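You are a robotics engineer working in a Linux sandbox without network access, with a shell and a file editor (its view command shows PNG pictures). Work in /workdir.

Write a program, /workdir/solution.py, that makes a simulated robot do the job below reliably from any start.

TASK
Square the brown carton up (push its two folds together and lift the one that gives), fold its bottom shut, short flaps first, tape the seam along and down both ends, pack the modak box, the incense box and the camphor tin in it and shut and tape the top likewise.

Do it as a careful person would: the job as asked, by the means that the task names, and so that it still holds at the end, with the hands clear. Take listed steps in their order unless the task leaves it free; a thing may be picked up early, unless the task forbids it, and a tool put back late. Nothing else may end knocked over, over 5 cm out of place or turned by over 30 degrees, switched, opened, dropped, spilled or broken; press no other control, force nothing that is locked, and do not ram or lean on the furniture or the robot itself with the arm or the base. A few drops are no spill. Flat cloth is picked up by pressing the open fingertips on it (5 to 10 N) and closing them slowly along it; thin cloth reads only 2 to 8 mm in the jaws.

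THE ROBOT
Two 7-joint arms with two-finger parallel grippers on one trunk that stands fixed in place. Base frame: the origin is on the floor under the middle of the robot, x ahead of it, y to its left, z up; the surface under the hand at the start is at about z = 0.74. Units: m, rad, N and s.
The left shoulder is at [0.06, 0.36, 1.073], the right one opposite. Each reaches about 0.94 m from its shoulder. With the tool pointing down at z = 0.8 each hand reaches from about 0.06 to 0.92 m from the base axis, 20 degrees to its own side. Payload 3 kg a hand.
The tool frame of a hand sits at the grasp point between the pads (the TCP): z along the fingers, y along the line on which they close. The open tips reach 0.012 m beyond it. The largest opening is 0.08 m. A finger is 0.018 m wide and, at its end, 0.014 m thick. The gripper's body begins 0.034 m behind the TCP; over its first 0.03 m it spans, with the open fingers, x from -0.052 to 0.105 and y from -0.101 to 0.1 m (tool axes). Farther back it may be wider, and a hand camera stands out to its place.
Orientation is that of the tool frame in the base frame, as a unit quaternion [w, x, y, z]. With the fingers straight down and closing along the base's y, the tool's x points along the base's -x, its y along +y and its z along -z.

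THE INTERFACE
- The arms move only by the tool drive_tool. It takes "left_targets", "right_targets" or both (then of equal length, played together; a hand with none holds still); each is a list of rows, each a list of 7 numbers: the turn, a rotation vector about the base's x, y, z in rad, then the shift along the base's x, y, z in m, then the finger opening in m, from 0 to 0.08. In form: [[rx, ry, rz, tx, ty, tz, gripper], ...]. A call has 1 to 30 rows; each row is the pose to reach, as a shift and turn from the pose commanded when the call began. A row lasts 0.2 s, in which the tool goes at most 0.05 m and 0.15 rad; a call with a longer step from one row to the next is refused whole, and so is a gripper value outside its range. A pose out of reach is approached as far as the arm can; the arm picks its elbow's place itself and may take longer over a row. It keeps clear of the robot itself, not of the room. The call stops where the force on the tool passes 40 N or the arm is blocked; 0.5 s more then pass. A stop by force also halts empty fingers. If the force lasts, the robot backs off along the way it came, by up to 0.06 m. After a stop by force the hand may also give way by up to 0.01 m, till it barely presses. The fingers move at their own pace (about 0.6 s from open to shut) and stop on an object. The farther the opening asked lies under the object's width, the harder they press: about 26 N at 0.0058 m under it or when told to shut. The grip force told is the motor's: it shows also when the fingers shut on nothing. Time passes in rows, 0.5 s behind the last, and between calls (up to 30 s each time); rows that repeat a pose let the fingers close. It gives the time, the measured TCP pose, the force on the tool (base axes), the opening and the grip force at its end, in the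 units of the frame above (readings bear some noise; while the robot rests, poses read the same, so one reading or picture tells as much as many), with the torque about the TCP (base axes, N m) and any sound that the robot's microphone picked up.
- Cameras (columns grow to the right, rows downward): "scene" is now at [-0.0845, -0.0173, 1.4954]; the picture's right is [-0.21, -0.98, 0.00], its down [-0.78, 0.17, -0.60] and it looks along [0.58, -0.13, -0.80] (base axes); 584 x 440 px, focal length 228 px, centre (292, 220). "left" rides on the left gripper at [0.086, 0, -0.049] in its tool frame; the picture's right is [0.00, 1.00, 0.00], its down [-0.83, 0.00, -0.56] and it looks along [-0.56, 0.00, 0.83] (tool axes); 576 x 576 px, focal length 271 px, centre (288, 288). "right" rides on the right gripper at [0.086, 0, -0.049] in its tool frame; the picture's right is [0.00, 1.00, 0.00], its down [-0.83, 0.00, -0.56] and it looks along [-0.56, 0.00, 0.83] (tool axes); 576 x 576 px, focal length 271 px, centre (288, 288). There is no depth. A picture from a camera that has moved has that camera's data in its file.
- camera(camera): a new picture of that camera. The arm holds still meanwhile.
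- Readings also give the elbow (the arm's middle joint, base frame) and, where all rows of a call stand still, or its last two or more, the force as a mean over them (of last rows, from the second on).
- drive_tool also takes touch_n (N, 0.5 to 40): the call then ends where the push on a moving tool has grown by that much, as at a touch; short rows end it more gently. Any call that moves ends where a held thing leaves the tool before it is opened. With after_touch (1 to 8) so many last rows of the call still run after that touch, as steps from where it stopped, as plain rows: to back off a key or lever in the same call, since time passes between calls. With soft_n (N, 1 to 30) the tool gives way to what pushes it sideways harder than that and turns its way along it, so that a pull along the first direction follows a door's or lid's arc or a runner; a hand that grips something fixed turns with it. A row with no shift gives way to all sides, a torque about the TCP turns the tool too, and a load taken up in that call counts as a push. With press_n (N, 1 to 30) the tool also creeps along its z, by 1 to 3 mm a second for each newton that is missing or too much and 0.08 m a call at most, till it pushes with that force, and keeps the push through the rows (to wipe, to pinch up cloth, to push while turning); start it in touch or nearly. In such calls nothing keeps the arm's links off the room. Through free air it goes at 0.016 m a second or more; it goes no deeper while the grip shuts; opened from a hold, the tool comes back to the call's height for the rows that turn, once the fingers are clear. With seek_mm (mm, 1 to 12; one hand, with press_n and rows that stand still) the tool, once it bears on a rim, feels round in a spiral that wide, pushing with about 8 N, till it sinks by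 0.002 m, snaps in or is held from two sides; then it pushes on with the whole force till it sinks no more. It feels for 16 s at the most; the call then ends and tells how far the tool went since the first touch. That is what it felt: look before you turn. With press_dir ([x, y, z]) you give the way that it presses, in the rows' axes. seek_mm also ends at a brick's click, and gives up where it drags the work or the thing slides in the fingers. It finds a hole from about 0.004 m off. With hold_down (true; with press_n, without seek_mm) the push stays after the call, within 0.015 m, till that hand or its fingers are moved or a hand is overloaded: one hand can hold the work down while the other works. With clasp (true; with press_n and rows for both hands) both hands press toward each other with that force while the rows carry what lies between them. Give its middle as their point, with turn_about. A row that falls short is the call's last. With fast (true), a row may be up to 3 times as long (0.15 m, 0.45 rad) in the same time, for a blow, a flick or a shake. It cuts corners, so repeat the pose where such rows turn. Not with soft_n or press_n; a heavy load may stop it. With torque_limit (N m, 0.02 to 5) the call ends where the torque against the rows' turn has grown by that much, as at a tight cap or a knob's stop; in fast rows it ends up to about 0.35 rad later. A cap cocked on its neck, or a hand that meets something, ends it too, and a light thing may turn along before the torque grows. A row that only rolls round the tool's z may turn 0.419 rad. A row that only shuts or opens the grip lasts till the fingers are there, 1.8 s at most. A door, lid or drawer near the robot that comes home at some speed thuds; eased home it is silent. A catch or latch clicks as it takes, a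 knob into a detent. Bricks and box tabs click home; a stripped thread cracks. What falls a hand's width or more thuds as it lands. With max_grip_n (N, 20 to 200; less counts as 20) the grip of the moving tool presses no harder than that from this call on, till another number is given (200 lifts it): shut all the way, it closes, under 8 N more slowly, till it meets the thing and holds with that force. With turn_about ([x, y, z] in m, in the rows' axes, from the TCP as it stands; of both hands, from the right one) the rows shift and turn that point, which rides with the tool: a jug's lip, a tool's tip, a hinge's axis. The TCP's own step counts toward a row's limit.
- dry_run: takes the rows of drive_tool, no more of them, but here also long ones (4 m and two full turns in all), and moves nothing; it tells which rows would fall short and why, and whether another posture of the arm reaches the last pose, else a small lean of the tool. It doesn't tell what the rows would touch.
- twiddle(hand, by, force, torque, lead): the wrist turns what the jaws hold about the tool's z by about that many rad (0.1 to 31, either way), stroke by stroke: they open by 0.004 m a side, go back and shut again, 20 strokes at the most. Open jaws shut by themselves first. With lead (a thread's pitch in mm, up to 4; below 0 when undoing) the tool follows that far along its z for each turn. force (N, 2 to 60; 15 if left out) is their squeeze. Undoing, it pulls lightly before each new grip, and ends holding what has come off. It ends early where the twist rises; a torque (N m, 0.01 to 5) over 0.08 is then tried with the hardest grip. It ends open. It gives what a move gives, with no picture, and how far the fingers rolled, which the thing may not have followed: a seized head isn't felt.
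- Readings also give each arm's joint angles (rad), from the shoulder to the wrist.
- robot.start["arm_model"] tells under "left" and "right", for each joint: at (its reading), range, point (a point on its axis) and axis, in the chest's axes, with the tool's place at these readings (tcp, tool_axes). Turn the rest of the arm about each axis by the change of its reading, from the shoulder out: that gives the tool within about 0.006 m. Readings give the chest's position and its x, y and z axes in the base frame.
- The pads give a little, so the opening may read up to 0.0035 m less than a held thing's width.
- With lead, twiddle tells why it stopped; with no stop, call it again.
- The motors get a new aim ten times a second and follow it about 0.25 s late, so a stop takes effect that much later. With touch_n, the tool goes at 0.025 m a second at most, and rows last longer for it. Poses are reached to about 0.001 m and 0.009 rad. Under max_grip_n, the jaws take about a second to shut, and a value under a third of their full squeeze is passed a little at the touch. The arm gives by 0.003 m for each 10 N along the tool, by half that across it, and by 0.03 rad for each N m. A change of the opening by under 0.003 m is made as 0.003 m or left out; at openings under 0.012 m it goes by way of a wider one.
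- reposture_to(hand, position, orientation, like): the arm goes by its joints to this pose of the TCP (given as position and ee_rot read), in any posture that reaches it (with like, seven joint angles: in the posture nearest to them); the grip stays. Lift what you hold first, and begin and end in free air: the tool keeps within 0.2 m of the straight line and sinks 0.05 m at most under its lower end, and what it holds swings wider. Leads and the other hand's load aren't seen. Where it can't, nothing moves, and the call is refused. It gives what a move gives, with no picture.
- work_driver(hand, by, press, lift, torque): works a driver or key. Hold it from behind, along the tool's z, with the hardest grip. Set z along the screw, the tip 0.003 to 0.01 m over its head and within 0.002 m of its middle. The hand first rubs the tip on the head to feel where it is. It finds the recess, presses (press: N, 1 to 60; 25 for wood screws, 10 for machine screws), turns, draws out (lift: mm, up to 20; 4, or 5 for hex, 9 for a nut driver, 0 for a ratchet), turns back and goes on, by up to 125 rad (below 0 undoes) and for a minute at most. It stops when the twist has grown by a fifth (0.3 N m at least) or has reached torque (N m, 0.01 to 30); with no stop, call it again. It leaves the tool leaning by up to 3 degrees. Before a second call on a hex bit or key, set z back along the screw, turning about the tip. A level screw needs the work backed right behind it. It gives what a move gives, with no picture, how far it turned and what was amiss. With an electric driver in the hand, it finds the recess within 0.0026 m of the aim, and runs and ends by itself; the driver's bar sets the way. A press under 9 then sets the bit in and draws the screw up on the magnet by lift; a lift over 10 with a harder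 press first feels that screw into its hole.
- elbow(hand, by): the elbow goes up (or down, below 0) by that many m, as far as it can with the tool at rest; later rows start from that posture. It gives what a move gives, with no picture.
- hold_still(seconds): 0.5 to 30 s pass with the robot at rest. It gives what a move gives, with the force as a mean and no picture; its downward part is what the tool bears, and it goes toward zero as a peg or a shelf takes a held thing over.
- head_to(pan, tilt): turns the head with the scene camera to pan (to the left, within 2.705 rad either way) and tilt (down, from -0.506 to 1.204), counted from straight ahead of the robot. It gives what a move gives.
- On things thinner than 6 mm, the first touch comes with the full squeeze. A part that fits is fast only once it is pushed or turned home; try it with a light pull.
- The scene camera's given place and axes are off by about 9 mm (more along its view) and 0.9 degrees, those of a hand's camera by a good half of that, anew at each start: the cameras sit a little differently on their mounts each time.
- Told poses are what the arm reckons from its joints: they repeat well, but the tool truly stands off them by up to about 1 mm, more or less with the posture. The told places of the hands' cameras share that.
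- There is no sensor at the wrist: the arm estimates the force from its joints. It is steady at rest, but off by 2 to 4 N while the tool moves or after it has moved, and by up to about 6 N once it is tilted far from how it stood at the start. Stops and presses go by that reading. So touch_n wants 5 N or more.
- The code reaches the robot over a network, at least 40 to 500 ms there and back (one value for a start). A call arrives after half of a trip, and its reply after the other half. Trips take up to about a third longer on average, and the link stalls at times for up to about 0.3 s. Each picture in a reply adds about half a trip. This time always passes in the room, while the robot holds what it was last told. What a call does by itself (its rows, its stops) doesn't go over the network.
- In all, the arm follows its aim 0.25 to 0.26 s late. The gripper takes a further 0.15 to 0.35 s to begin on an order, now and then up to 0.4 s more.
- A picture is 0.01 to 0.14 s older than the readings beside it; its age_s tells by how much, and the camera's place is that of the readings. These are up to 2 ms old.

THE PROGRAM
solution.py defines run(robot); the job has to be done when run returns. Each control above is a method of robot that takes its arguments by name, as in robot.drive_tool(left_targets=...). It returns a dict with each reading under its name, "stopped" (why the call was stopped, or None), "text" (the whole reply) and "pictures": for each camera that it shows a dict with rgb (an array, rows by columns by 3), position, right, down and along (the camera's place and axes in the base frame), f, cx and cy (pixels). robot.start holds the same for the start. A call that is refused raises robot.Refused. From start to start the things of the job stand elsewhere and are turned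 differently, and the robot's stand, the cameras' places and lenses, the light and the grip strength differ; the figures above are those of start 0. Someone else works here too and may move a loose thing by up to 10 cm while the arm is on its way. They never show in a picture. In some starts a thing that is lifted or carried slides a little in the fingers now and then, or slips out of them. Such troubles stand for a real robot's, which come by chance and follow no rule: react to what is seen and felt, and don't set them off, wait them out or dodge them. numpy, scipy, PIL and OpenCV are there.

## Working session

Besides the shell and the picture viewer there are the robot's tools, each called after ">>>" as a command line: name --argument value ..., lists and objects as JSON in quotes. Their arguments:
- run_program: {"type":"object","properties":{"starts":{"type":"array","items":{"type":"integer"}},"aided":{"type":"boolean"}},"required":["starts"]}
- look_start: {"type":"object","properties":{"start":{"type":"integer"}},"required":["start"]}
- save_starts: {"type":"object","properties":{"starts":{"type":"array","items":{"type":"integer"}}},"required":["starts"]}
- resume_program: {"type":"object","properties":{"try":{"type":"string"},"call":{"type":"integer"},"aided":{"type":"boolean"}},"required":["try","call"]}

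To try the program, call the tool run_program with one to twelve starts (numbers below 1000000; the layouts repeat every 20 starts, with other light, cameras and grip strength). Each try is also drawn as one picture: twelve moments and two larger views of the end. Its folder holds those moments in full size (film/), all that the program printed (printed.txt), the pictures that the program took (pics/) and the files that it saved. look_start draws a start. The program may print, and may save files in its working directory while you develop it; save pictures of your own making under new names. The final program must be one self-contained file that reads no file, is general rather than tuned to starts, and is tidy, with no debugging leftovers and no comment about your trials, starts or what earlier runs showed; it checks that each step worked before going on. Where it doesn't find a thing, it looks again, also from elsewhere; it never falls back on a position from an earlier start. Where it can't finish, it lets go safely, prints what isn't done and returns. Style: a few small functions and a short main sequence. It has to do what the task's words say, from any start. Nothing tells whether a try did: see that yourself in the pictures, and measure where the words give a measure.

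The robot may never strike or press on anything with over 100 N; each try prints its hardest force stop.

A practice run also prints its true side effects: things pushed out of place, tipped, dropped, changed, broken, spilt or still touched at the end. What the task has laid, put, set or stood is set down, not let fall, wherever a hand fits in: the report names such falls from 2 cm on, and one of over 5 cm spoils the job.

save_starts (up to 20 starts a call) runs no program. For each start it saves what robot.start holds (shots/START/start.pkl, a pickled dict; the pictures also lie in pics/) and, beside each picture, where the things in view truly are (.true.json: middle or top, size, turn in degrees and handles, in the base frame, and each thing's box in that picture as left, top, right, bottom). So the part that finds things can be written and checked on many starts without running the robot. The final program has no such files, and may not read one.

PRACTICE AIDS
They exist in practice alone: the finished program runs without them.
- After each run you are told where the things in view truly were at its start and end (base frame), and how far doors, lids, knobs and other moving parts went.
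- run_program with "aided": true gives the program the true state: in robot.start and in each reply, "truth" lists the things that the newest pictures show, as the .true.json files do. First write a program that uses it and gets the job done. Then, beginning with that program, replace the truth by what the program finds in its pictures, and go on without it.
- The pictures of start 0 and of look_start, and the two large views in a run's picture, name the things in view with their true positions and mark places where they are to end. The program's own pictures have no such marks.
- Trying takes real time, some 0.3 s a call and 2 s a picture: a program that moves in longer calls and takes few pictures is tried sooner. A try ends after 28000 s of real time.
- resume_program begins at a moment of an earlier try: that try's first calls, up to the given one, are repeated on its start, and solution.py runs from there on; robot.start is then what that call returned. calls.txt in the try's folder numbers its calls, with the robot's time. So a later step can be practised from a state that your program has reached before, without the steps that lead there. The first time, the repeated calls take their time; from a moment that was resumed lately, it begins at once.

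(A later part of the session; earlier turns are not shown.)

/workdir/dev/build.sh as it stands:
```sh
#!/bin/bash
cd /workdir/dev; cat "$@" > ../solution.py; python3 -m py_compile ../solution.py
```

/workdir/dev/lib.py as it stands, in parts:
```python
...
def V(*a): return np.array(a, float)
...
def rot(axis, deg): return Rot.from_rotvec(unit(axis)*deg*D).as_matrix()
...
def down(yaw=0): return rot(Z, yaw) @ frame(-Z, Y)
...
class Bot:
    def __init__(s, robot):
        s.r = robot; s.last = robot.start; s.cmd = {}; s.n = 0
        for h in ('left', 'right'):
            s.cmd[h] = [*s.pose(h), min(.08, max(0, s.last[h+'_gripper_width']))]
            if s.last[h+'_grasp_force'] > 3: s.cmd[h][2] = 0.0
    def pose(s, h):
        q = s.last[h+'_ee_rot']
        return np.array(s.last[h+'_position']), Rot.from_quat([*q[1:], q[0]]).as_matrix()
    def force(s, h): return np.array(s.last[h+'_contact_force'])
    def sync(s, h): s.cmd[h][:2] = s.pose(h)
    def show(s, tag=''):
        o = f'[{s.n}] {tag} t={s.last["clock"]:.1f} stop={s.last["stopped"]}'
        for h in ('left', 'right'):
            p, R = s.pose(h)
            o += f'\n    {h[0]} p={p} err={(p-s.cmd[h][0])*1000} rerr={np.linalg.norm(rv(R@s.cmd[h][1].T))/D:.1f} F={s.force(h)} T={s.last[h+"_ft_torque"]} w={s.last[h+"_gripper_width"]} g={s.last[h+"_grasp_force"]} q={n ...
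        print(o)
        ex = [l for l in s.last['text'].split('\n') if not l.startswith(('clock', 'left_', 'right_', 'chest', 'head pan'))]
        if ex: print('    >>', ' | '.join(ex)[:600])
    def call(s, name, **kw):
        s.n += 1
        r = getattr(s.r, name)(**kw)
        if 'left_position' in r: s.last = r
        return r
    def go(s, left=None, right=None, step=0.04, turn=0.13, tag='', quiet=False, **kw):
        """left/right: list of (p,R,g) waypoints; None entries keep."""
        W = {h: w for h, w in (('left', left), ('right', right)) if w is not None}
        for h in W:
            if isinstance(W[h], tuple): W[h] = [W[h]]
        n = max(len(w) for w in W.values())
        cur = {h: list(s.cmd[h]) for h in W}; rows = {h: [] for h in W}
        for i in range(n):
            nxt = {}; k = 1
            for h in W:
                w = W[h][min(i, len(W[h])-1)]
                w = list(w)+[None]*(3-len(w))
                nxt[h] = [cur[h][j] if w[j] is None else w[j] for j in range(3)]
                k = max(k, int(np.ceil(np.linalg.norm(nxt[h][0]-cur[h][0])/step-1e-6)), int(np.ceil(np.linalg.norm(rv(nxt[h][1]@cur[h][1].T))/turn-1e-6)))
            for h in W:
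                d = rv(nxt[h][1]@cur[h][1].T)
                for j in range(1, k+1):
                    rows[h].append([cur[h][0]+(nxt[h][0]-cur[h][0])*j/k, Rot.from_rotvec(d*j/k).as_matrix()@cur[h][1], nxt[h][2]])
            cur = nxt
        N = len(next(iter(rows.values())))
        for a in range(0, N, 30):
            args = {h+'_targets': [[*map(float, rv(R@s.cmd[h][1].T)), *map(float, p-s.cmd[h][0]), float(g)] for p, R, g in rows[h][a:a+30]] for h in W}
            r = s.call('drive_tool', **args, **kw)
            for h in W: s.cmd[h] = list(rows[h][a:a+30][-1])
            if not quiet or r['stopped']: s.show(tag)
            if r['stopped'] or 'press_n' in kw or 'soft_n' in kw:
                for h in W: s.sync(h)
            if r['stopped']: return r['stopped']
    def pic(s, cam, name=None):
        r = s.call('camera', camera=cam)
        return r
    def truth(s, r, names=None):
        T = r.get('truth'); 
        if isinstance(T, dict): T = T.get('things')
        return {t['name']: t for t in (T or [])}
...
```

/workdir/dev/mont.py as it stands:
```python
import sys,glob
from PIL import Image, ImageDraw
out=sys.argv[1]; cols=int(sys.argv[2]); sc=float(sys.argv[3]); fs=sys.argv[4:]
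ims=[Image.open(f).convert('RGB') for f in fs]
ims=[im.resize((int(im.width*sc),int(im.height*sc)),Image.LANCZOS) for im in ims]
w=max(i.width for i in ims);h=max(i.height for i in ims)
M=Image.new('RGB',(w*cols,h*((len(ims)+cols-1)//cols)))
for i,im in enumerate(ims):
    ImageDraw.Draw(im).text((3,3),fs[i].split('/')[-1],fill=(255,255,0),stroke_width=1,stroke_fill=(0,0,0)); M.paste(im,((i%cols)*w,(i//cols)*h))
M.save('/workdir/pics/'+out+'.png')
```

View /workdir/pics/a.png

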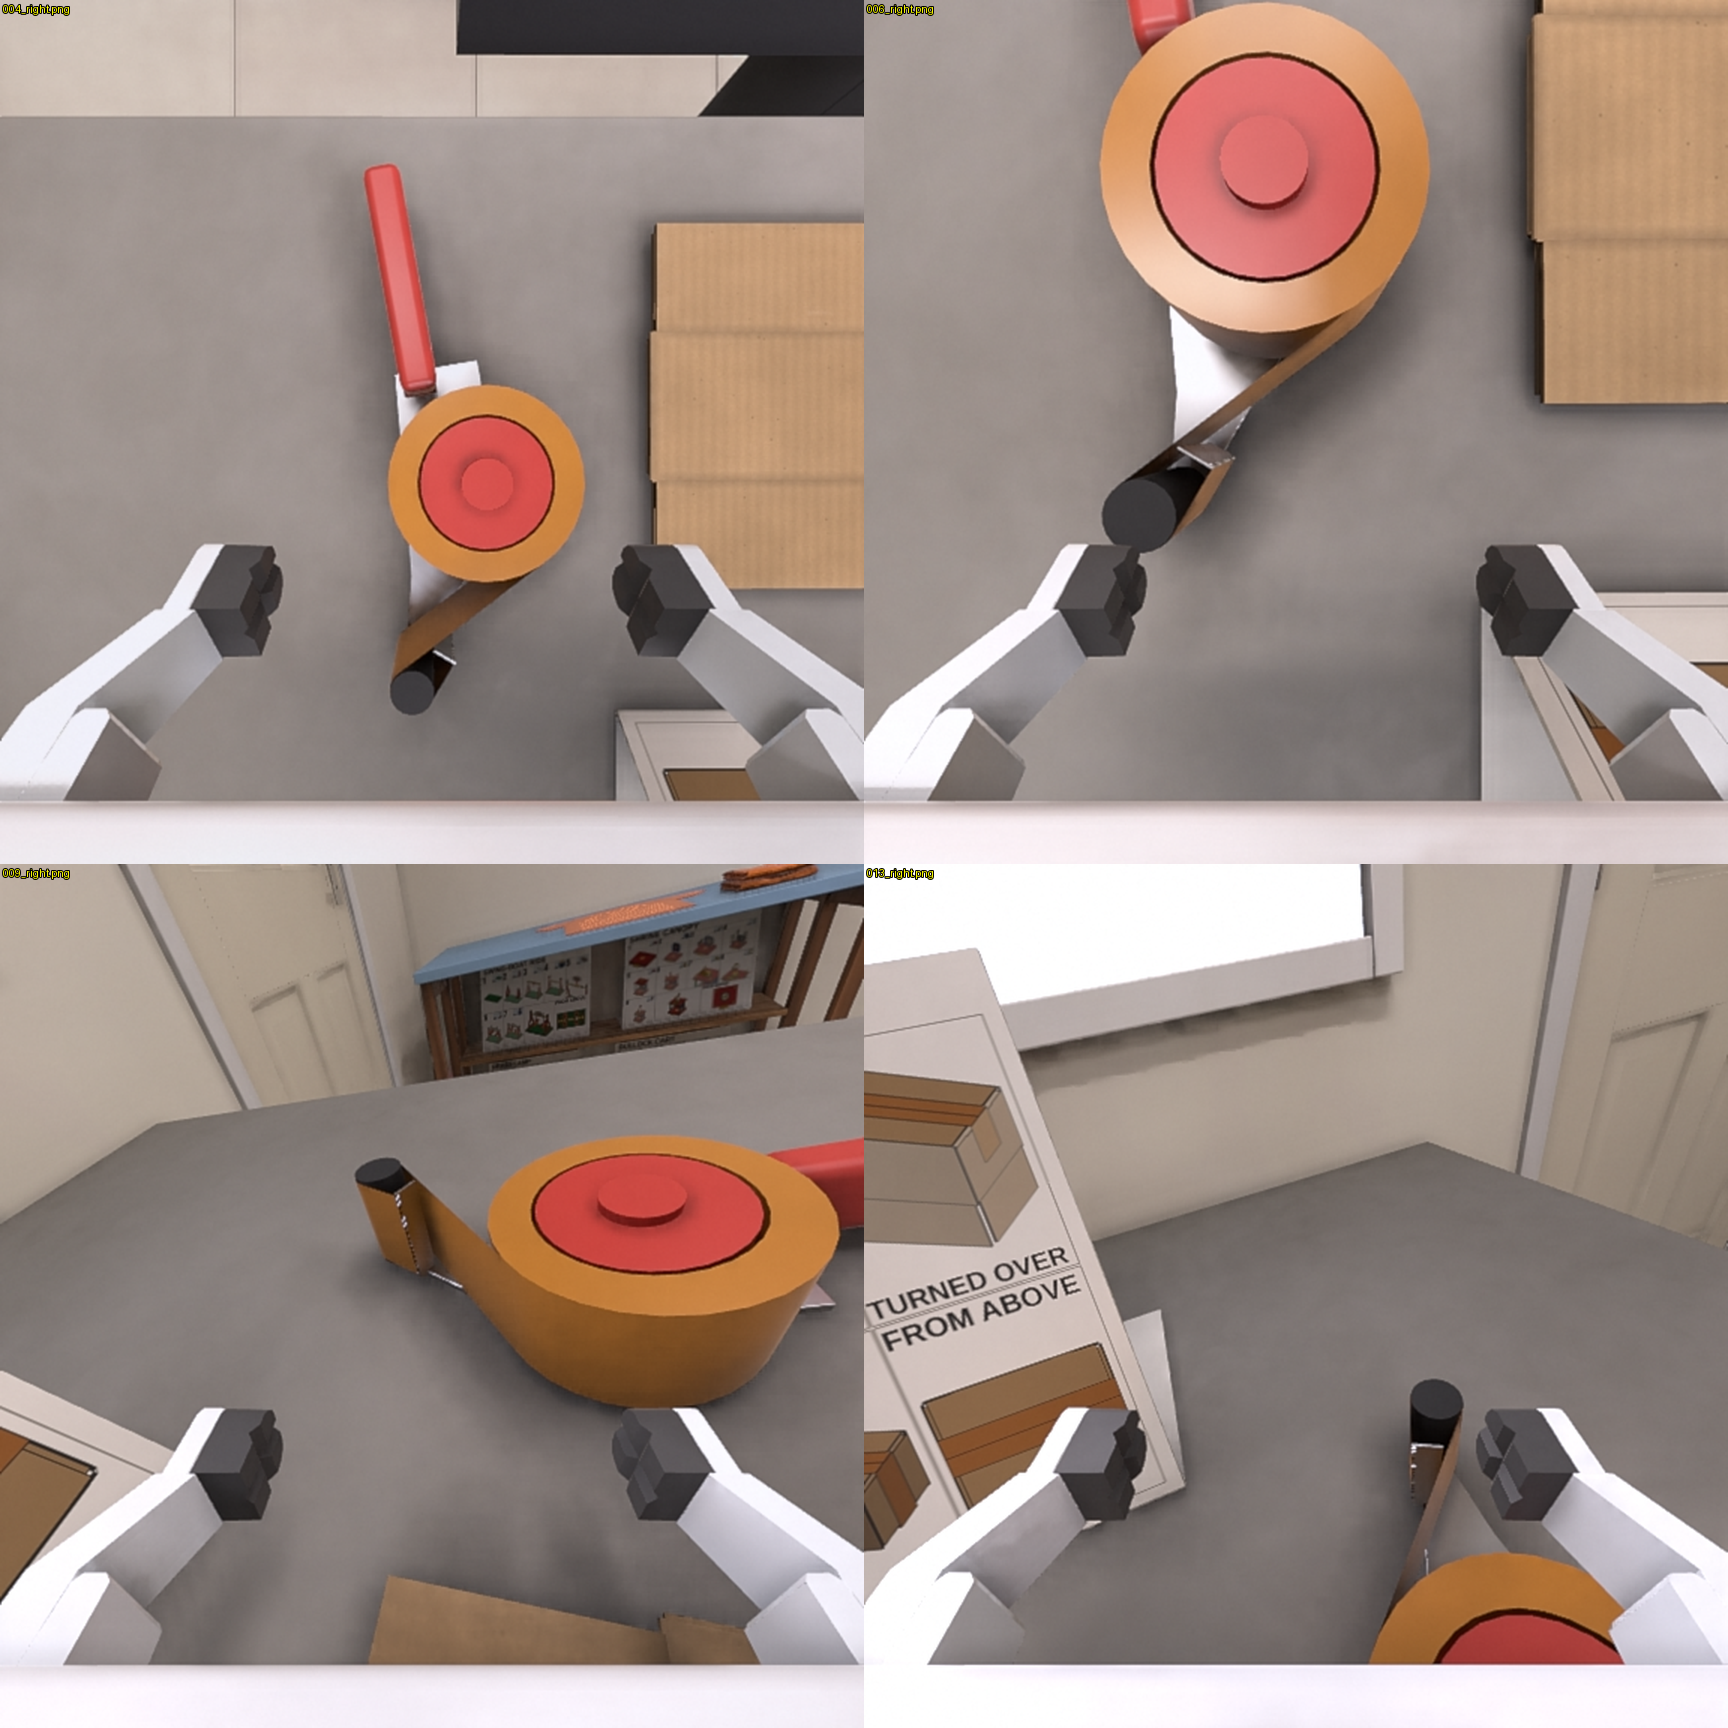

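View /workdir/runs/003_start15/film.png

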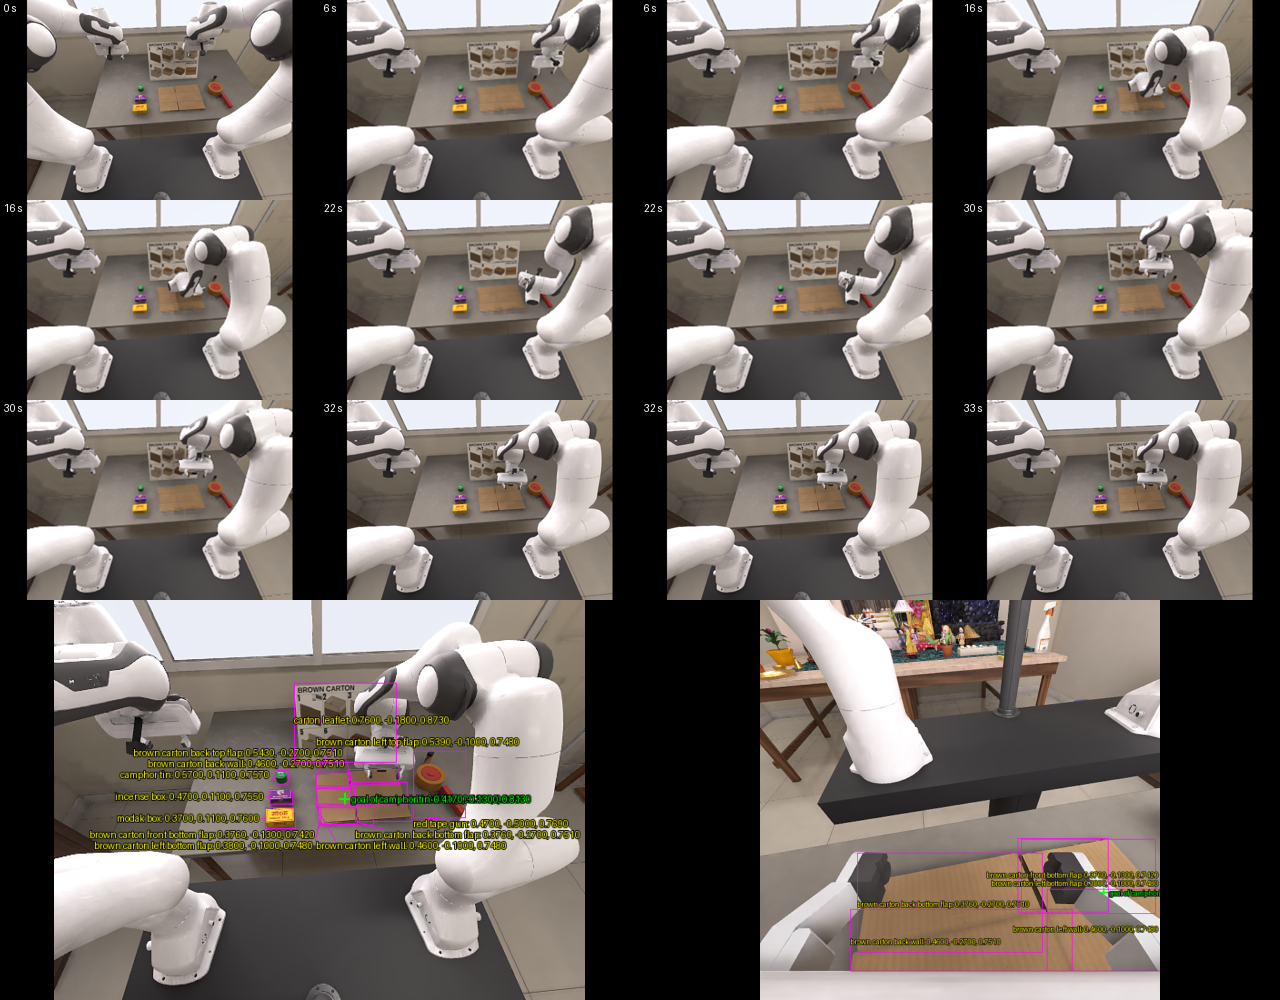

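```bash
cd /workdir/dev; cat > geo.py <<'E'
import json,numpy as np
from PIL import Image
np.set_printoptions(precision=4,suppress=True,linewidth=200)
def load(f):
    c=json.load(open(f.replace('.png','.json'))); c={k:np.array(v) for k,v in c.items()}; c['rgb']=np.array(Image.open(f).convert('RGB')); return c
def ray(c,u,v):
    d=c['along']+c['right']*(u-c['cx'])/c['f']+c['down']*(v-c['cy'])/c['f']; return d/np.linalg.norm(d)
def hit(c,u,v,z):
    d=ray(c,u,v); return c['position']+d*(z-c['position'][2])/d[2]
def tri(obs):
    A=np.zeros((3,3));b=np.zeros(3)
    for c,u,v in obs:
        d=ray(c,u,v);M=np.eye(3)-np.outer(d,d);A+=M;b+=M@c['position']
    return np.linalg.solve(A,b)
def proj(c,p):
    d=np.asarray(p)-c['position']; z=d@c['along']; return np.stack([c['cx']+c['f']*(d@c['right'])/z,c['cy']+c['f']*(d@c['down'])/z],-1)
E
python3 - <<'E'
from geo import *
r='../runs/003_start15/pics/'
A,B,C=[load(r+n+'_right.png') for n in('004','006','009')]
s=1.5
a=np.radians(10);U=np.array([np.cos(a),np.sin(a),0]);Vv=np.array([-np.sin(a),np.cos(a),0]);H=np.array([.381,-.533,.769])
g=lambda p:np.array([(p-H)@U,(p-H)@Vv,p[2]-.74])*1000
print('roller top',g(tri([(A,412/s,692/s),(B,(1139-864)/s,515/s),(C,380/s,(1171-864)/s)])))
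print('hub top',g(tri([(A,488/s,484/s),(B,(1264-864)/s,159/s),(C,642/s,(1196-864)/s)])))
print('blade tip',g(tri([(A,456/s,663/s),(B,(1235-864)/s,458/s),(C,398/s,(1190-864)/s)])))
for n,(u,v),z in [('blade root',(1177-864,447),.793),('roller l',(1102-864,515),.795),('roller r',(1176-864,515),.795),('roll l',(1100-864,166),.793),('roll r',(1430-864,166),.793),('roll b',(1265-864,332),.793),('roll t',(1265-864,2),.793)]:
    print(n,g(hit(B,u/s,v/s,z)))
for n,(u,v),z in [('handle end l',(366,170),.785),('handle end r',(398,166),.785),('handle f l',(404,390),.785),('handle f r',(435,385),.785),('plate',(476,361),.742),('plate',(395,375),.742)]:
    print(n,g(hit(A,u/s,v/s,z)))
Image.fromarray(B['rgb']).crop((140,240,300,400)).resize((800,800),Image.LANCZOS).save('/tmp/1.png')
Image.fromarray(C['rgb']).crop((210,170,370,330)).resize((800,800),Image.LANCZOS).save('/tmp/2.png')
E
python3 mont.py a 2 1 /tmp/1.png /tmp/2.png
```

```text
roller top [227.003  -26.5757  64.5839]
hub top [125.6714  31.294   66.365 ]
blade tip [214.3224   2.6412  68.028 ]
blade root [209.464  -13.8275  53.    ]
roller l [227.4522 -41.8073  55.    ]
roller r [231.7756 -17.5238  55.    ]
roll l [111.0687 -22.9237  53.    ]
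roll r [130.5263  87.3503  53.    ]
roll b [176.2936  22.3225  53.    ]
roll t [65.8445 41.9246 53.    ]
handle end l [-65.2187  -3.328   45.    ]
handle end r [-64.2822  15.3561  45.    ]
handle f l [64.3186 -3.9242 45.    ]
handle f r [64.6022 14.2712 45.    ]
plate [48.3918 46.0911  2.    ]
plate [ 48.1515 -10.2487   2.    ]
```

View /workdir/pics/a.png

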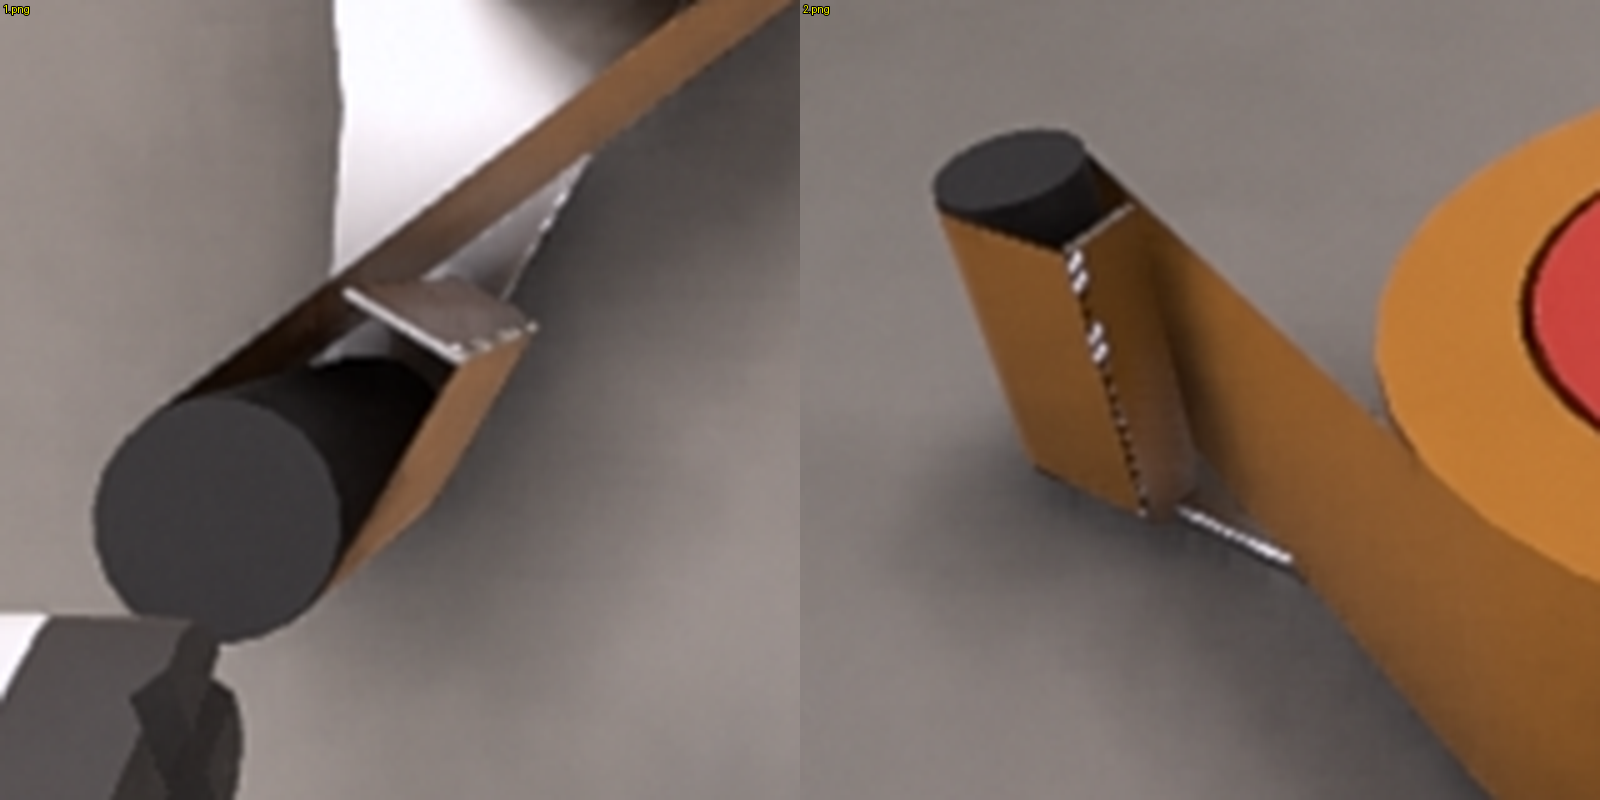

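```bash
cd /workdir/dev; python3 - <<'E'
s=open('lib.py').read()
s=s.replace("""if r['stopped'] or 'press_n' in kw or 'soft_n' in kw:
                for h in W: s.sync(h)
            if r['stopped']: return r['stopped']""","""short = 'out of reach' in r['text']
            if r['stopped'] or short or 'press_n' in kw or 'soft_n' in kw:
                for h in W: s.sync(h)
            if r['stopped'] or short: return r['stopped'] or 'short'""")
s=s.replace("""ex = [l for l in s.last['text'].split('\\n') if not l.startswith(('clock', 'left_', 'right_', 'chest', 'head pan'))]""","""ex = [l for l in s.last['text'].split('\\n') if not l.startswith(('clock', 'left_', 'right_', 'chest', 'head pan', 'left joints allow', 'right joints allow'))]""")
s=s.replace("def show(s, tag=''):","def show(s, tag='', hands=('left', 'right')):").replace("        for h in ('left', 'right'):\n            p, R = s.pose(h)","        for h in hands:\n            p, R = s.pose(h)").replace("s.show(tag)","s.show(tag, list(W))")
s=s.replace("err={(p-s.cmd[h][0])*1000}","err={np.round((p-s.cmd[h][0])*1000,1)}")
s+='''    def tr(s, r=None, tag=''):
        T = s.truth(r or s.last); o = []
        for n, t in T.items():
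            if 'now' in t: o.append(f"{''.join(w[0] for w in n.split()[2:])}={t['now']:.0f}")
        for n in ('brown carton', 'red tape gun'):
            if n in T: t = T[n]; o.append(f"| {n[-6:]} {t['centre']} y{t['yaw']} t{t['tilt']}")
        if 'brown carton inside' in T: o.append(f"in {T['brown carton inside']['top']}")
        print('    TR', tag, ' '.join(o)); return T
'''
open('lib.py','w').write(s)
E
cat > e2.py <<'E'
def run(robot):
    b = Bot(robot)
    x=.46; R=down(-90); g=.05; z0=.754
    b.go(left=[(V(x,.15,1.0),R,g),(V(x,-.012,.85),),(V(x,-.012,z0),)], right=[(V(x,-.39,1.0),R,g),(V(x,-.39,.85),),(V(x,-.39,z0),)], tag='down')
    b.tr(b.pic('right'))
    b.go(right=(V(x,-.36,z0),), touch_n=12, tag='touch'); b.show(); b.tr()
    p0=b.cmd['right'][0].copy()
    for a in (5,10,20,30,40):
        r=.14
        b.go(right=(p0+V(0,r*(1-np.cos(a*D))+.002,r*np.sin(a*D)),), step=.005, tag=f'a{a}'); print('   FL',b.force('left')); b.tr()
        if a in (10,40): b.tr(b.pic('scene'))
    b.pic('left')
E
./build.sh lib.py e2.py
```

```text
(no output)
```

>>> run_program --starts '[15]' --aided true

```text
start 15: the program ran to its end; ended at 19 s after 11 calls; force stops 0; side effects: prasad carton right is still touched; prasad carton left is still touched; picture: runs/004_start15/film.png
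truly, at the start (base frame, m): modak box middle [0.37, 0.11, 0.76], turned -90.0 degrees; brown carton inside top [0.417, -0.13, 0.813], turned -90.0 degrees; incense box middle [0.47, 0.11, 0.755], turned -90.0 degrees; camphor tin middle [0.57, 0.11, 0.757], turned -90.0 degrees; carton leaflet middle [0.76, -0.18, 0.873], turned -90.0 degrees; brown carton back top flap middle [0.543, -0.27, 0.751], turned to 0.0 degrees (shut 90.0, open 0.0); brown carton back wall middle [0.46, -0.27, 0.751], turned to 178.0 degrees (shut 90.0, open 0.0); brown carton front top flap middle [0.543, -0.13, 0.742], turned to 0.0 degrees (shut 90.0, open 0.0); red tape gun middle [0.47, -0.5, 0.769], turned 10.0 degrees; brown carton left top flap middle [0.539, -0.1, 0.748], turned to 0.0 degrees (shut 90.0, open 0.0); brown carton back bottom flap middle [0.376, -0.27, 0.751], turned to 0.0 degrees (shut 90.0, open 0.0); brown carton left wall middle [0.46, -0.1, 0.748], turned to 2.0 degrees (shut 90.0, open 0.0); brown carton front bottom flap middle [0.376, -0.13, 0.742], turned to 0.0 degrees (shut 90.0, open 0.0); brown carton left bottom flap middle [0.38, -0.1, 0.748], turned to 0.0 degrees (shut 90.0, open 0.0)
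truly, at the end (base frame, m): brown carton middle [0.462, -0.102, 0.769], turned -90.0 degrees; modak box middle [0.37, 0.11, 0.76], turned -90.0 degrees; brown carton inside top [0.419, -0.082, 0.838], turned -90.0 degrees; incense box middle [0.47, 0.11, 0.755], turned -90.0 degrees; brown carton left wall middle [0.462, -0.071, 0.767], turned to 2.0 degrees (shut 90.0, open 0.0); brown carton left bottom flap middle [0.382, -0.071, 0.767], turned to 0.0 degrees (shut 90.0, open 0.0); brown carton back wall middle [0.461, -0.234, 0.816], turned to 178.0 degrees (shut 90.0, open 0.0); brown carton left top flap middle [0.542, -0.072, 0.767], turned to 0.0 degrees (shut 90.0, open 0.0); brown carton front bottom flap middle [0.378, -0.102, 0.769], turned to 0.0 degrees (shut 90.0, open 0.0); brown carton front top flap middle [0.545, -0.102, 0.769], turned to 0.0 degrees (shut 90.0, open 0.0); brown carton back bottom flap middle [0.377, -0.234, 0.816], turned to 0.0 degrees (shut 90.0, open 0.0); brown carton back top flap middle [0.545, -0.234, 0.816], turned to 0.0 degrees (shut 90.0, open 0.0); red tape gun middle [0.47, -0.5, 0.769], turned 10.0 degrees; carton leaflet middle [0.76, -0.18, 0.873], turned -90.0 degrees
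truly, parts that move: brown carton back top flap turns from 90 (shut) to 0 (open) degrees: 0 at the start, 0 to 0 on the way, 0 at the end; brown carton back wall turns from 90 (shut) to 0 (open) degrees: 178 at the start, 178 to 178 on the way, 178 at the end; brown carton front top flap turns from 90 (shut) to 0 (open) degrees: 0 at the start, 0 to 0 on the way, 0 at the end; brown carton left top flap turns from 90 (shut) to 0 (open) degrees: 0 at the start, 0 to 0 on the way, 0 at the end; brown carton back bottom flap turns from 90 (shut) to 0 (open) degrees: 0 at the start, 0 to 0 on the way, 0 at the end; brown carton left wall turns from 90 (shut) to 0 (open) degrees: 2 at the start, 2 to 2 on the way, 2 at the end; brown carton front bottom flap turns from 90 (shut) to 0 (open) degrees: 0 at the start, 0 to 0 on the way, 0 at the end; brown carton left bottom flap turns from 90 (shut) to 0 (open) degrees: 0 at the start, 0 to 0 on the way, 0 at the end
008   0.7537] err=[ 0.4  4.  -0.3] rerr=0.5 F=[-0.8  0.9  1.8] T=[-0.04, -0.1, 0.06] w=0.05 g=0.1 q=[ 0.51  0.6   0.2   2.18 -0.3   0.39 -0.61]
    r p=[ 0.46   -0.3651  0.7542] err=[0. 0. 0.] rerr=0.0 F=[-1.9 -0.7 -0.4] T=[0.03, -0.23, -0.04] w=0.05 g=0.1 q=[-0.    0.38 -0.01  2.67 -0.02  0.1   1.58]
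    >> stopped in row 1 (right hand): the force on the tool changed by as much as was asked; the commanded pose now lies on the row's line, as far along as the tool got
    TR  lw=2 bw=178 lbf=0 ltf=0 bbf=0 btf=0 fbf=0 ftf=0 | pe gun [0.47, -0.5, 0.769] y10.0 t0 in [0.418, -0.116, 0.813]
[4] a5 t=9.7 stop=None
    r p=[ 0.4598 -0.364   0.7658] err=[-0.2 -1.4 -0.6] rerr=0.5 F=[-0.9 -4.3 -1.2] T=[0.04, -0.08, -0.1] w=0.05 g=0.2 q=[-0.02  0.34  0.01  2.68 -0.01  0.12  1.57]
   FL [-1.   2.9  1.8]
    TR  lw=2 bw=178 lbf=0 ltf=0 fbf=0 bbf=0 ftf=0 btf=0 | pe gun [0.47, -0.5, 0.769] y10.0 t0 in [0.418, -0.113, 0.817]
[5] a10 t=11.2 stop=None
    r p=[ 0.4604 -0.3627  0.7781] err=[ 0.4 -1.7 -0.4] rerr=0.5 F=[-0.9 -3.7 -0.7] T=[-0.12, -0.17, -0.09] w=0.05 g=0.1 q=[-0.02  0.3   0.01  2.69 -0.01  0.16  1.57]
   FL [-0.7  4.4  1.6]
    TR  lw=2 bw=178 lbf=0 ltf=0 fbf=0 ftf=0 bbf=0 btf=0 | pe gun [0.47, -0.5, 0.769] y10.0 t0 in [0.419, -0.11, 0.82]
    TR  lw=2 bw=178 lbf=0 ltf=0 fbf=0 ftf=0 bbf=0 btf=0 | pe gun [0.47, -0.5, 0.769] y10.0 t0 in [0.419, -0.11, 0.82]
[7] a20 t=13.8 stop=None
    r p=[ 0.4598 -0.3582  0.803 ] err=[-0.2 -3.5  0.9] rerr=0.4 F=[ -0.9 -10.    1.7] T=[-0.01, -0.01, -0.11] w=0.05 g=0.0 q=[-0.01  0.21  0.01  2.71 -0.01  0.23  1.58]
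   FL [-0.6  7.4  1.9]
    TR  lw=2 bw=178 lbf=0 ltf=0 fbf=0 ftf=0 bbf=0 btf=0 | pe gun [0.47, -0.5, 0.769] y10.0 t0 in [0.418, -0.102, 0.827]
[8] a30 t=15.7 stop=None
    r p=[ 0.46   -0.3504  0.8256] err=[ 0.  -6.1  1.4] rerr=0.3 F=[ -0.5 -20.6   3.2] T=[-0.11, -0.07, 0.12] w=0.05 g=0.0 q=[ 0.01  0.13  0.01  2.72 -0.01  0.3   1.61]
   FL [-1.1 17.   3.8]
    TR  lw=2 bw=178 lbf=0 ltf=0 fbf=0 ftf=0 bbf=0 btf=0 | pe gun [0.47, -0.5, 0.769] y10.0 t0 in [0.419, -0.093, 0.833]
[9] a40 t=17.6 stop=None
    r p=[ 0.4604 -0.3402  0.848 ] err=[ 0.4 -9.9  3.8] rerr=0.3 F=[ -2.2 -32.1   7.1] T=[-0.31, -0.2, 0.08] w=0.05 g=0.0 q=[ 0.02  0.05  0.02  2.72 -0.02  0.37  1.64]
   FL [-1.7 28.2  5.5]
    TR  lw=2 lbf=0 bw=178 ltf=0 fbf=0 ftf=0 bbf=0 btf=0 | pe gun [0.47, -0.5, 0.769] y10.0 t0 in [0.419, -0.082, 0.838]
    TR  lw=2 lbf=0 bw=178 ltf=0 fbf=0 ftf=0 bbf=0 btf=0 | pe gun [0.47, -0.5, 0.769] y10.0 t0 in [0.419, -0.082, 0.838]
```

```bash
cd /workdir/dev; python3 - <<'E'
s=open('lib.py').read()
s=s.replace("""        if 'brown carton inside' in T""","""        for n in ('brown carton back wall',):
            if n in T: o.append(f"bwp {T[n]['pivot']}")
        if 'brown carton inside' in T""")
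s=s.replace("for n in ('brown carton', 'red tape gun'):","for n in ('brown carton',)+(('red tape gun',) if s.gun else ()):").replace("s.n = 0","s.n = 0; s.gun = False")
open('lib.py','w').write(s)
E
cat > e2.py <<'E'
def run(robot):
    b = Bot(robot)
    x=.46; R=down(-90); g=.05; z0=.754
    b.go(left=[(V(x,.15,1.0),R,g),(V(x,-.012,.85),),(V(x,-.012,z0),)], right=[(V(x,-.39,1.0),R,g),(V(x,-.39,.85),),(V(x,-.39,z0),)], quiet=True)
    b.tr(b.pic('right'))
    b.go(right=(V(x,-.368,z0),), step=.005, quiet=True)
    def rep(t): print(t, 'R',b.pose('right')[0], b.force('right'),'L',b.pose('left')[0], b.force('left')); b.tr()
    for i in range(12):
        b.go(right=(b.cmd['right'][0]+V(0,.003,0),), quiet=True); rep('push')
        if b.force('right')[1]<-26: break
    p0=b.cmd['right'][0].copy()
    for a in (1,2,4,7,10,15,20,30):
        r=.14
        b.go(right=(p0+V(0,r*(np.cos(2*D)-np.cos((a+2)*D)),r*np.sin(a*D)),), step=.003, quiet=True); rep(a)
    b.pic('left')
E
./build.sh lib.py e2.py
```

```text
(no output)
```

>>> run_program --starts '[15]' --aided true

```text
start 15: the program ran to its end; ended at 28 s after 18 calls; force stops 0; side effects: prasad carton right is still touched; prasad carton left is still touched; picture: runs/005_start15/film.png
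truly, at the start (base frame, m): modak box middle [0.37, 0.11, 0.76], turned -90.0 degrees; brown carton inside top [0.417, -0.13, 0.813], turned -90.0 degrees; incense box middle [0.47, 0.11, 0.755], turned -90.0 degrees; camphor tin middle [0.57, 0.11, 0.757], turned -90.0 degrees; carton leaflet middle [0.76, -0.18, 0.873], turned -90.0 degrees; brown carton back top flap middle [0.543, -0.27, 0.751], turned to 0.0 degrees (shut 90.0, open 0.0); brown carton back wall middle [0.46, -0.27, 0.751], turned to 178.0 degrees (shut 90.0, open 0.0); brown carton front top flap middle [0.543, -0.13, 0.742], turned to 0.0 degrees (shut 90.0, open 0.0); red tape gun middle [0.47, -0.5, 0.769], turned 10.0 degrees; brown carton left top flap middle [0.539, -0.1, 0.748], turned to 0.0 degrees (shut 90.0, open 0.0); brown carton back bottom flap middle [0.376, -0.27, 0.751], turned to 0.0 degrees (shut 90.0, open 0.0); brown carton left wall middle [0.46, -0.1, 0.748], turned to 2.0 degrees (shut 90.0, open 0.0); brown carton front bottom flap middle [0.376, -0.13, 0.742], turned to 0.0 degrees (shut 90.0, open 0.0); brown carton left bottom flap middle [0.38, -0.1, 0.748], turned to 0.0 degrees (shut 90.0, open 0.0)
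truly, at the end (base frame, m): brown carton middle [0.461, -0.111, 0.742], turned -90.0 degrees; modak box middle [0.37, 0.11, 0.76], turned -90.0 degrees; brown carton inside top [0.419, -0.11, 0.813], turned -90.0 degrees; incense box middle [0.47, 0.11, 0.755], turned -90.0 degrees; brown carton left wall middle [0.461, -0.067, 0.785], turned to 34.5 degrees (shut 90.0, open 0.0); brown carton left bottom flap middle [0.381, -0.067, 0.785], turned to 0.0 degrees (shut 90.0, open 0.0); brown carton left top flap middle [0.541, -0.067, 0.785], turned to 0.0 degrees (shut 90.0, open 0.0); brown carton back wall middle [0.461, -0.226, 0.825], turned to 145.5 degrees (shut 90.0, open 0.0); brown carton right bottom flap middle [0.381, -0.269, 0.782], turned to -0.0 degrees (shut 90.0, open 0.0); brown carton front bottom flap middle [0.377, -0.11, 0.742], turned to 0.1 degrees (shut 90.0, open 0.0); brown carton back top flap middle [0.545, -0.226, 0.825], turned to 0.0 degrees (shut 90.0, open 0.0); brown carton front top flap middle [0.545, -0.111, 0.742], turned to 0.1 degrees (shut 90.0, open 0.0); brown carton back bottom flap middle [0.377, -0.226, 0.825], turned to 0.0 degrees (shut 90.0, open 0.0); red tape gun middle [0.47, -0.5, 0.769], turned 10.0 degrees; carton leaflet middle [0.76, -0.18, 0.873], turned -90.0 degrees
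truly, parts that move: brown carton back top flap turns from 90 (shut) to 0 (open) degrees: 0 at the start, 0 to 0 on the way, 0 at the end; brown carton back wall turns from 90 (shut) to 0 (open) degrees: 178 at the start, 145.5 to 178 on the way, 145.5 at the end; brown carton front top flap turns from 90 (shut) to 0 (open) degrees: 0 at the start, 0 to 0.1 on the way, 0.1 at the end; brown carton left top flap turns from 90 (shut) to 0 (open) degrees: 0 at the start, 0 to 0 on the way, 0 at the end; brown carton back bottom flap turns from 90 (shut) to 0 (open) degrees: 0 at the start, 0 to 0 on the way, 0 at the end; brown carton left wall turns from 90 (shut) to 0 (open) degrees: 2 at the start, 2 to 34.5 on the way, 34.5 at the end; brown carton front bottom flap turns from 90 (shut) to 0 (open) degrees: 0 at the start, 0 to 0.1 on the way, 0.1 at the end; brown carton left bottom flap turns from 90 (shut) to 0 (open) degrees: 0 at the start, 0 to 0 on the way, 0 at the end
0.46, -0.357, 0.749] in [0.418, -0.117, 0.813]
push R [ 0.4595 -0.3644  0.7542] [ -0.7 -14.1  -0.7] L [ 0.4602 -0.0073  0.7535] [-0.2 12.4  3.9]
    TR  lw=2 bw=178 lbf=0 ltf=0 btf=0 fbf=0 bbf=0 ftf=0 bwp [0.459, -0.356, 0.749] in [0.418, -0.116, 0.813]
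push R [ 0.4601 -0.3623  0.7545] [  0.  -18.   -0.7] L [ 0.4604 -0.0058  0.7537] [-0.9 17.2  4.6]
    TR  lw=2 bw=178 lbf=0 ltf=0 btf=0 fbf=0 bbf=0 ftf=0 bwp [0.46, -0.354, 0.749] in [0.418, -0.114, 0.813]
push R [ 0.4596 -0.3612  0.7545] [ -0.2 -21.9  -0.8] L [ 0.4606 -0.0043  0.7539] [-1.6 20.3  4.3]
    TR  lw=2 bw=178 lbf=0 ltf=0 btf=0 fbf=0 bbf=0 ftf=0 bwp [0.459, -0.353, 0.749] in [0.418, -0.112, 0.813]
push R [ 0.4594 -0.3594  0.7542] [ -0.4 -26.8   0.5] L [ 0.461  -0.0027  0.7535] [-2.  25.5  5.5]
    TR  lw=2 bw=178 lbf=0 ltf=0 btf=0 fbf=0 bbf=0 ftf=0 bwp [0.459, -0.351, 0.749] in [0.418, -0.111, 0.813]
1 R [ 0.4597 -0.3592  0.7566] [ -0.7 -25.7   0. ] L [ 0.461  -0.0026  0.7535] [-2.1 25.7  5.7]
    TR  lw=3 bw=177 lbf=0 ltf=0 btf=0 fbf=0 bbf=0 ftf=0 bwp [0.46, -0.351, 0.751] in [0.419, -0.111, 0.813]
2 R [ 0.4596 -0.3589  0.759 ] [ -1.  -24.9   0.3] L [ 0.4611 -0.0025  0.7533] [-1.9 25.3  5.3]
    TR  lw=4 bw=176 lbf=0 ltf=0 btf=0 fbf=0 bbf=0 ftf=0 bwp [0.459, -0.35, 0.753] in [0.419, -0.11, 0.813]
4 R [ 0.4599 -0.3585  0.7637] [ -1.6 -24.4   0.3] L [ 0.4612 -0.0023  0.7533] [-1.9 25.5  5. ]
    TR  lw=6 bw=174 lbf=0 ltf=0 btf=0 fbf=0 bbf=0 ftf=0 bwp [0.46, -0.35, 0.758] in [0.419, -0.11, 0.813]
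7 R [ 0.4596 -0.3574  0.772 ] [ -0.3 -24.    1.4] L [ 0.4612 -0.0022  0.7532] [-1.5 25.5  4.5]
    TR  lw=9 bw=171 lbf=0 ltf=0 btf=0 fbf=0 bbf=0 ftf=0 bwp [0.459, -0.349, 0.766] in [0.419, -0.11, 0.813]
10 R [ 0.4601 -0.3558  0.7792] [ -1.3 -26.1   2.2] L [ 0.4613 -0.0017  0.7534] [-1.7 26.4  5.4]
    TR  lw=12 bw=168 lbf=0 ltf=0 btf=0 fbf=0 bbf=0 ftf=0 bwp [0.46, -0.347, 0.774] in [0.419, -0.11, 0.813]
15 R [ 0.4602 -0.3529  0.7919] [ -1.8 -25.6   3.8] L [ 0.4613 -0.0014  0.7533] [-1.6 26.8  4.8]
    TR  lw=18 bw=162 lbf=0 ltf=0 btf=0 fbf=0 bbf=0 ftf=0 bwp [0.46, -0.344, 0.786] in [0.419, -0.11, 0.813]
20 R [ 0.4603 -0.3485  0.8047] [ -1.8 -24.7   6.5] L [ 0.4613 -0.0013  0.7532] [-1.6 26.7  4.5]
    TR  lw=23 bw=157 lbf=0 ltf=0 btf=0 fbf=0 bbf=0 ftf=0 bwp [0.46, -0.339, 0.799] in [0.419, -0.11, 0.813]
30 R [ 0.4608 -0.336   0.8287] [ -2.2 -23.5  12.5] L [ 0.4611 -0.0011  0.753 ] [-1.5 27.5  4.4]
    TR  lw=34 lbf=0 ltf=0 bw=146 fbf=0 btf=0 ftf=0 bbf=0 bwp [0.461, -0.326, 0.823] in [0.419, -0.11, 0.813]
```

```bash
cd /workdir/dev; cat > e2.py <<'E'
def run(robot):
    b = Bot(robot)
    x=.46; R=down(-90); g=.05; z0=.754
    b.go(left=[(V(x,.15,1.0),R,g),(V(x,-.012,.85),),(V(x,-.012,z0),)], right=[(V(x,-.39,1.0),R,g),(V(x,-.39,.85),),(V(x,-.39,z0),)], quiet=True)
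    b.pic('right')
    def rep(t): print(t, 'FR', b.force('right'),'FL', b.force('left'),end=''); b.tr()
    b.go(right=(V(x,-.368,z0),), left=(V(x,-.032,z0),), step=.005, quiet=True)
    b.go(right=(V(x,-.370,z0),), left=(V(x,-.0315,z0),), step=.005, quiet=True)
    b.go(right=(V(x,-.3695,z0),), left=(V(x,-.031,z0),), step=.005, quiet=True)
    def poses(th, yB, sq=0., back=0.):
        t=th*D; u=V(0,-np.cos(t),np.sin(t)); n=V(0,np.sin(t),np.cos(t))
        B=V(x,yB,.744); C=B-V(0,.2,0)+.14*u
        pr=C+V(0,-.009-.0035*np.sin(t)+sq-back,.005-.012*min(1,max(0,th-30)/50))
        phi=np.clip((th-35)*.7,0,40); Rl=rot(X,-phi)@R
        h=np.clip((th-35)/55,0,1)*.032
        corner=B+u*h/np.sin(t)+n*.0035*min(1,th/35)+V(0,0,-.002)
        pl=corner-Rl@V(-.009,0,.012)+V(0,-sq,0)
        return (pl,Rl),(pr,R)
    def to(L,**k):
        P=[poses(*a) for a in L]
        b.go(left=[p[0] for p in P], right=[p[1] for p in P], step=.006, quiet=True, **k)
    to([(2,-.03,.008)]); rep('sq')
    to([(a,-.03-(a-2)*.001,.008*max(0.1,1-a/25)) for a in range(4,35,3)]); rep(34)
    to([(34,-.062,0,.03)]); rep('rel')
    to([(a,-.03-(a-2)*.001,0) for a in range(28,61,4)]); rep(60)
    to([(60,-.088,0,.06)]); rep('rel')
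    to([(a,-.088-max(0,a-60)*.001,0) for a in range(46,91,4)]); rep(90)
    b.pic('scene')
    to([(90,-.118,0,.07)]); rep('rel')
    b.call('hold_still',seconds=10); rep('wait')
    b.pic('scene')
E
./build.sh lib.py e2.py
```

```text
(no output)
```

>>> run_program --starts '[15]' --aided true

```text
start 15: the program ran to its end; ended at 47 s after 15 calls; force stops 0; side effects: none; picture: runs/006_start15/film.png
truly, at the start (base frame, m): modak box middle [0.37, 0.11, 0.76], turned -90.0 degrees; brown carton inside top [0.417, -0.13, 0.813], turned -90.0 degrees; incense box middle [0.47, 0.11, 0.755], turned -90.0 degrees; camphor tin middle [0.57, 0.11, 0.757], turned -90.0 degrees; carton leaflet middle [0.76, -0.18, 0.873], turned -90.0 degrees; brown carton back top flap middle [0.543, -0.27, 0.751], turned to 0.0 degrees (shut 90.0, open 0.0); brown carton back wall middle [0.46, -0.27, 0.751], turned to 178.0 degrees (shut 90.0, open 0.0); brown carton front top flap middle [0.543, -0.13, 0.742], turned to 0.0 degrees (shut 90.0, open 0.0); red tape gun middle [0.47, -0.5, 0.769], turned 10.0 degrees; brown carton left top flap middle [0.539, -0.1, 0.748], turned to 0.0 degrees (shut 90.0, open 0.0); brown carton back bottom flap middle [0.376, -0.27, 0.751], turned to 0.0 degrees (shut 90.0, open 0.0); brown carton left wall middle [0.46, -0.1, 0.748], turned to 2.0 degrees (shut 90.0, open 0.0); brown carton front bottom flap middle [0.376, -0.13, 0.742], turned to 0.0 degrees (shut 90.0, open 0.0); brown carton left bottom flap middle [0.38, -0.1, 0.748], turned to 0.0 degrees (shut 90.0, open 0.0)
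truly, at the end (base frame, m): modak box middle [0.37, 0.11, 0.76], turned -90.0 degrees; brown carton inside top [0.417, -0.169, 0.814], turned -90.0 degrees; incense box middle [0.47, 0.11, 0.755], turned -90.0 degrees; camphor tin middle [0.57, 0.11, 0.757], turned -90.0 degrees; brown carton left wall middle [0.459, -0.139, 0.748], turned to 2.0 degrees (shut 90.0, open 0.0); brown carton left top flap middle [0.539, -0.139, 0.748], turned to 0.1 degrees (shut 90.0, open 0.0); brown carton left bottom flap middle [0.379, -0.139, 0.748], turned to 0.1 degrees (shut 90.0, open 0.0); brown carton front top flap middle [0.543, -0.169, 0.742], turned to -0.0 degrees (shut 90.0, open 0.0); brown carton front bottom flap middle [0.375, -0.169, 0.742], turned to -0.0 degrees (shut 90.0, open 0.0); red tape gun middle [0.47, -0.5, 0.769], turned 10.0 degrees; brown carton back wall middle [0.459, -0.309, 0.751], turned to 178.0 degrees (shut 90.0, open 0.0); brown carton back top flap middle [0.542, -0.309, 0.75], turned to 0.2 degrees (shut 90.0, open 0.0); brown carton back bottom flap middle [0.375, -0.309, 0.75], turned to 0.2 degrees (shut 90.0, open 0.0); carton leaflet middle [0.76, -0.18, 0.873], turned -90.0 degrees
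truly, parts that move: brown carton back top flap turns from 90 (shut) to 0 (open) degrees: 0 at the start, 0 to 0.2 on the way, 0.2 at the end; brown carton back wall turns from 90 (shut) to 0 (open) degrees: 178 at the start, 177.8 to 178 on the way, 178 at the end; brown carton front top flap turns from 90 (shut) to 0 (open) degrees: 0 at the start, 0 to 0 on the way, -0 at the end; brown carton left top flap turns from 90 (shut) to 0 (open) degrees: 0 at the start, 0 to 0.1 on the way, 0.1 at the end; brown carton back bottom flap turns from 90 (shut) to 0 (open) degrees: 0 at the start, 0 to 0.2 on the way, 0.2 at the end; brown carton left wall turns from 90 (shut) to 0 (open) degrees: 2 at the start, 2 to 2.2 on the way, 2 at the end; brown carton front bottom flap turns from 90 (shut) to 0 (open) degrees: 0 at the start, 0 to 0 on the way, -0 at the end; brown carton left bottom flap turns from 90 (shut) to 0 (open) degrees: 0 at the start, 0 to 0.1 on the way, 0.1 at the end
sq FR [  0.5 -20.7   1.9] FL [-1.  20.6  6.4]    TR  lw=2 bw=178 ltf=0 lbf=0 btf=0 ftf=0 bbf=0 fbf=0 bwp [0.459, -0.37, 0.749] in [0.418, -0.13, 0.813]
34 FR [ -0.4 -16.9   1.9] FL [-1.2 17.4 -1.8]    TR  lw=2 ltf=0 bw=178 lbf=0 ftf=0 fbf=0 btf=0 bbf=0 bwp [0.459, -0.384, 0.822] in [0.418, -0.136, 0.833]
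rel FR [-0.7  0.7 -1.3] FL [-0.6  0.7 -0.3]    TR  lw=2 ltf=0 lbf=0 ftf=-0 fbf=-0 bw=178 btf=0 bbf=0 bwp [0.459, -0.402, 0.749] in [0.417, -0.162, 0.814]
60 FR [-2.1  0.1 -1.6] FL [-2.2  1.1  0.7]    TR  lw=2 ltf=0 lbf=0 ftf=-0 fbf=-0 bw=178 btf=0 bbf=0 bwp [0.459, -0.409, 0.749] in [0.417, -0.169, 0.814]
rel FR [-1.1  2.3 -1.8] FL [-1.9 -0.3  0.4]    TR  lw=2 ltf=0 lbf=0 ftf=-0 fbf=-0 bw=178 btf=0 bbf=0 bwp [0.459, -0.409, 0.749] in [0.417, -0.169, 0.814]
90 FR [-1.   0.5 -0.4] FL [-1.3  0.7 -0.1]    TR  lw=2 ltf=0 lbf=0 ftf=-0 fbf=-0 bw=178 btf=0 bbf=0 bwp [0.459, -0.409, 0.749] in [0.417, -0.169, 0.814]
rel FR [-1.2  0.8 -1.4] FL [-1.   0.1 -0.1]    TR  lw=2 ltf=0 lbf=0 ftf=-0 fbf=-0 bw=178 btf=0 bbf=0 bwp [0.459, -0.409, 0.749] in [0.417, -0.169, 0.814]
wait FR [-1.3  0.6 -1. ] FL [-1.2  0.3 -0.1]    TR  lw=2 ltf=0 lbf=0 ftf=-0 fbf=-0 bw=178 btf=0 bbf=0 bwp [0.459, -0.409, 0.749] in [0.417, -0.169, 0.814]
```

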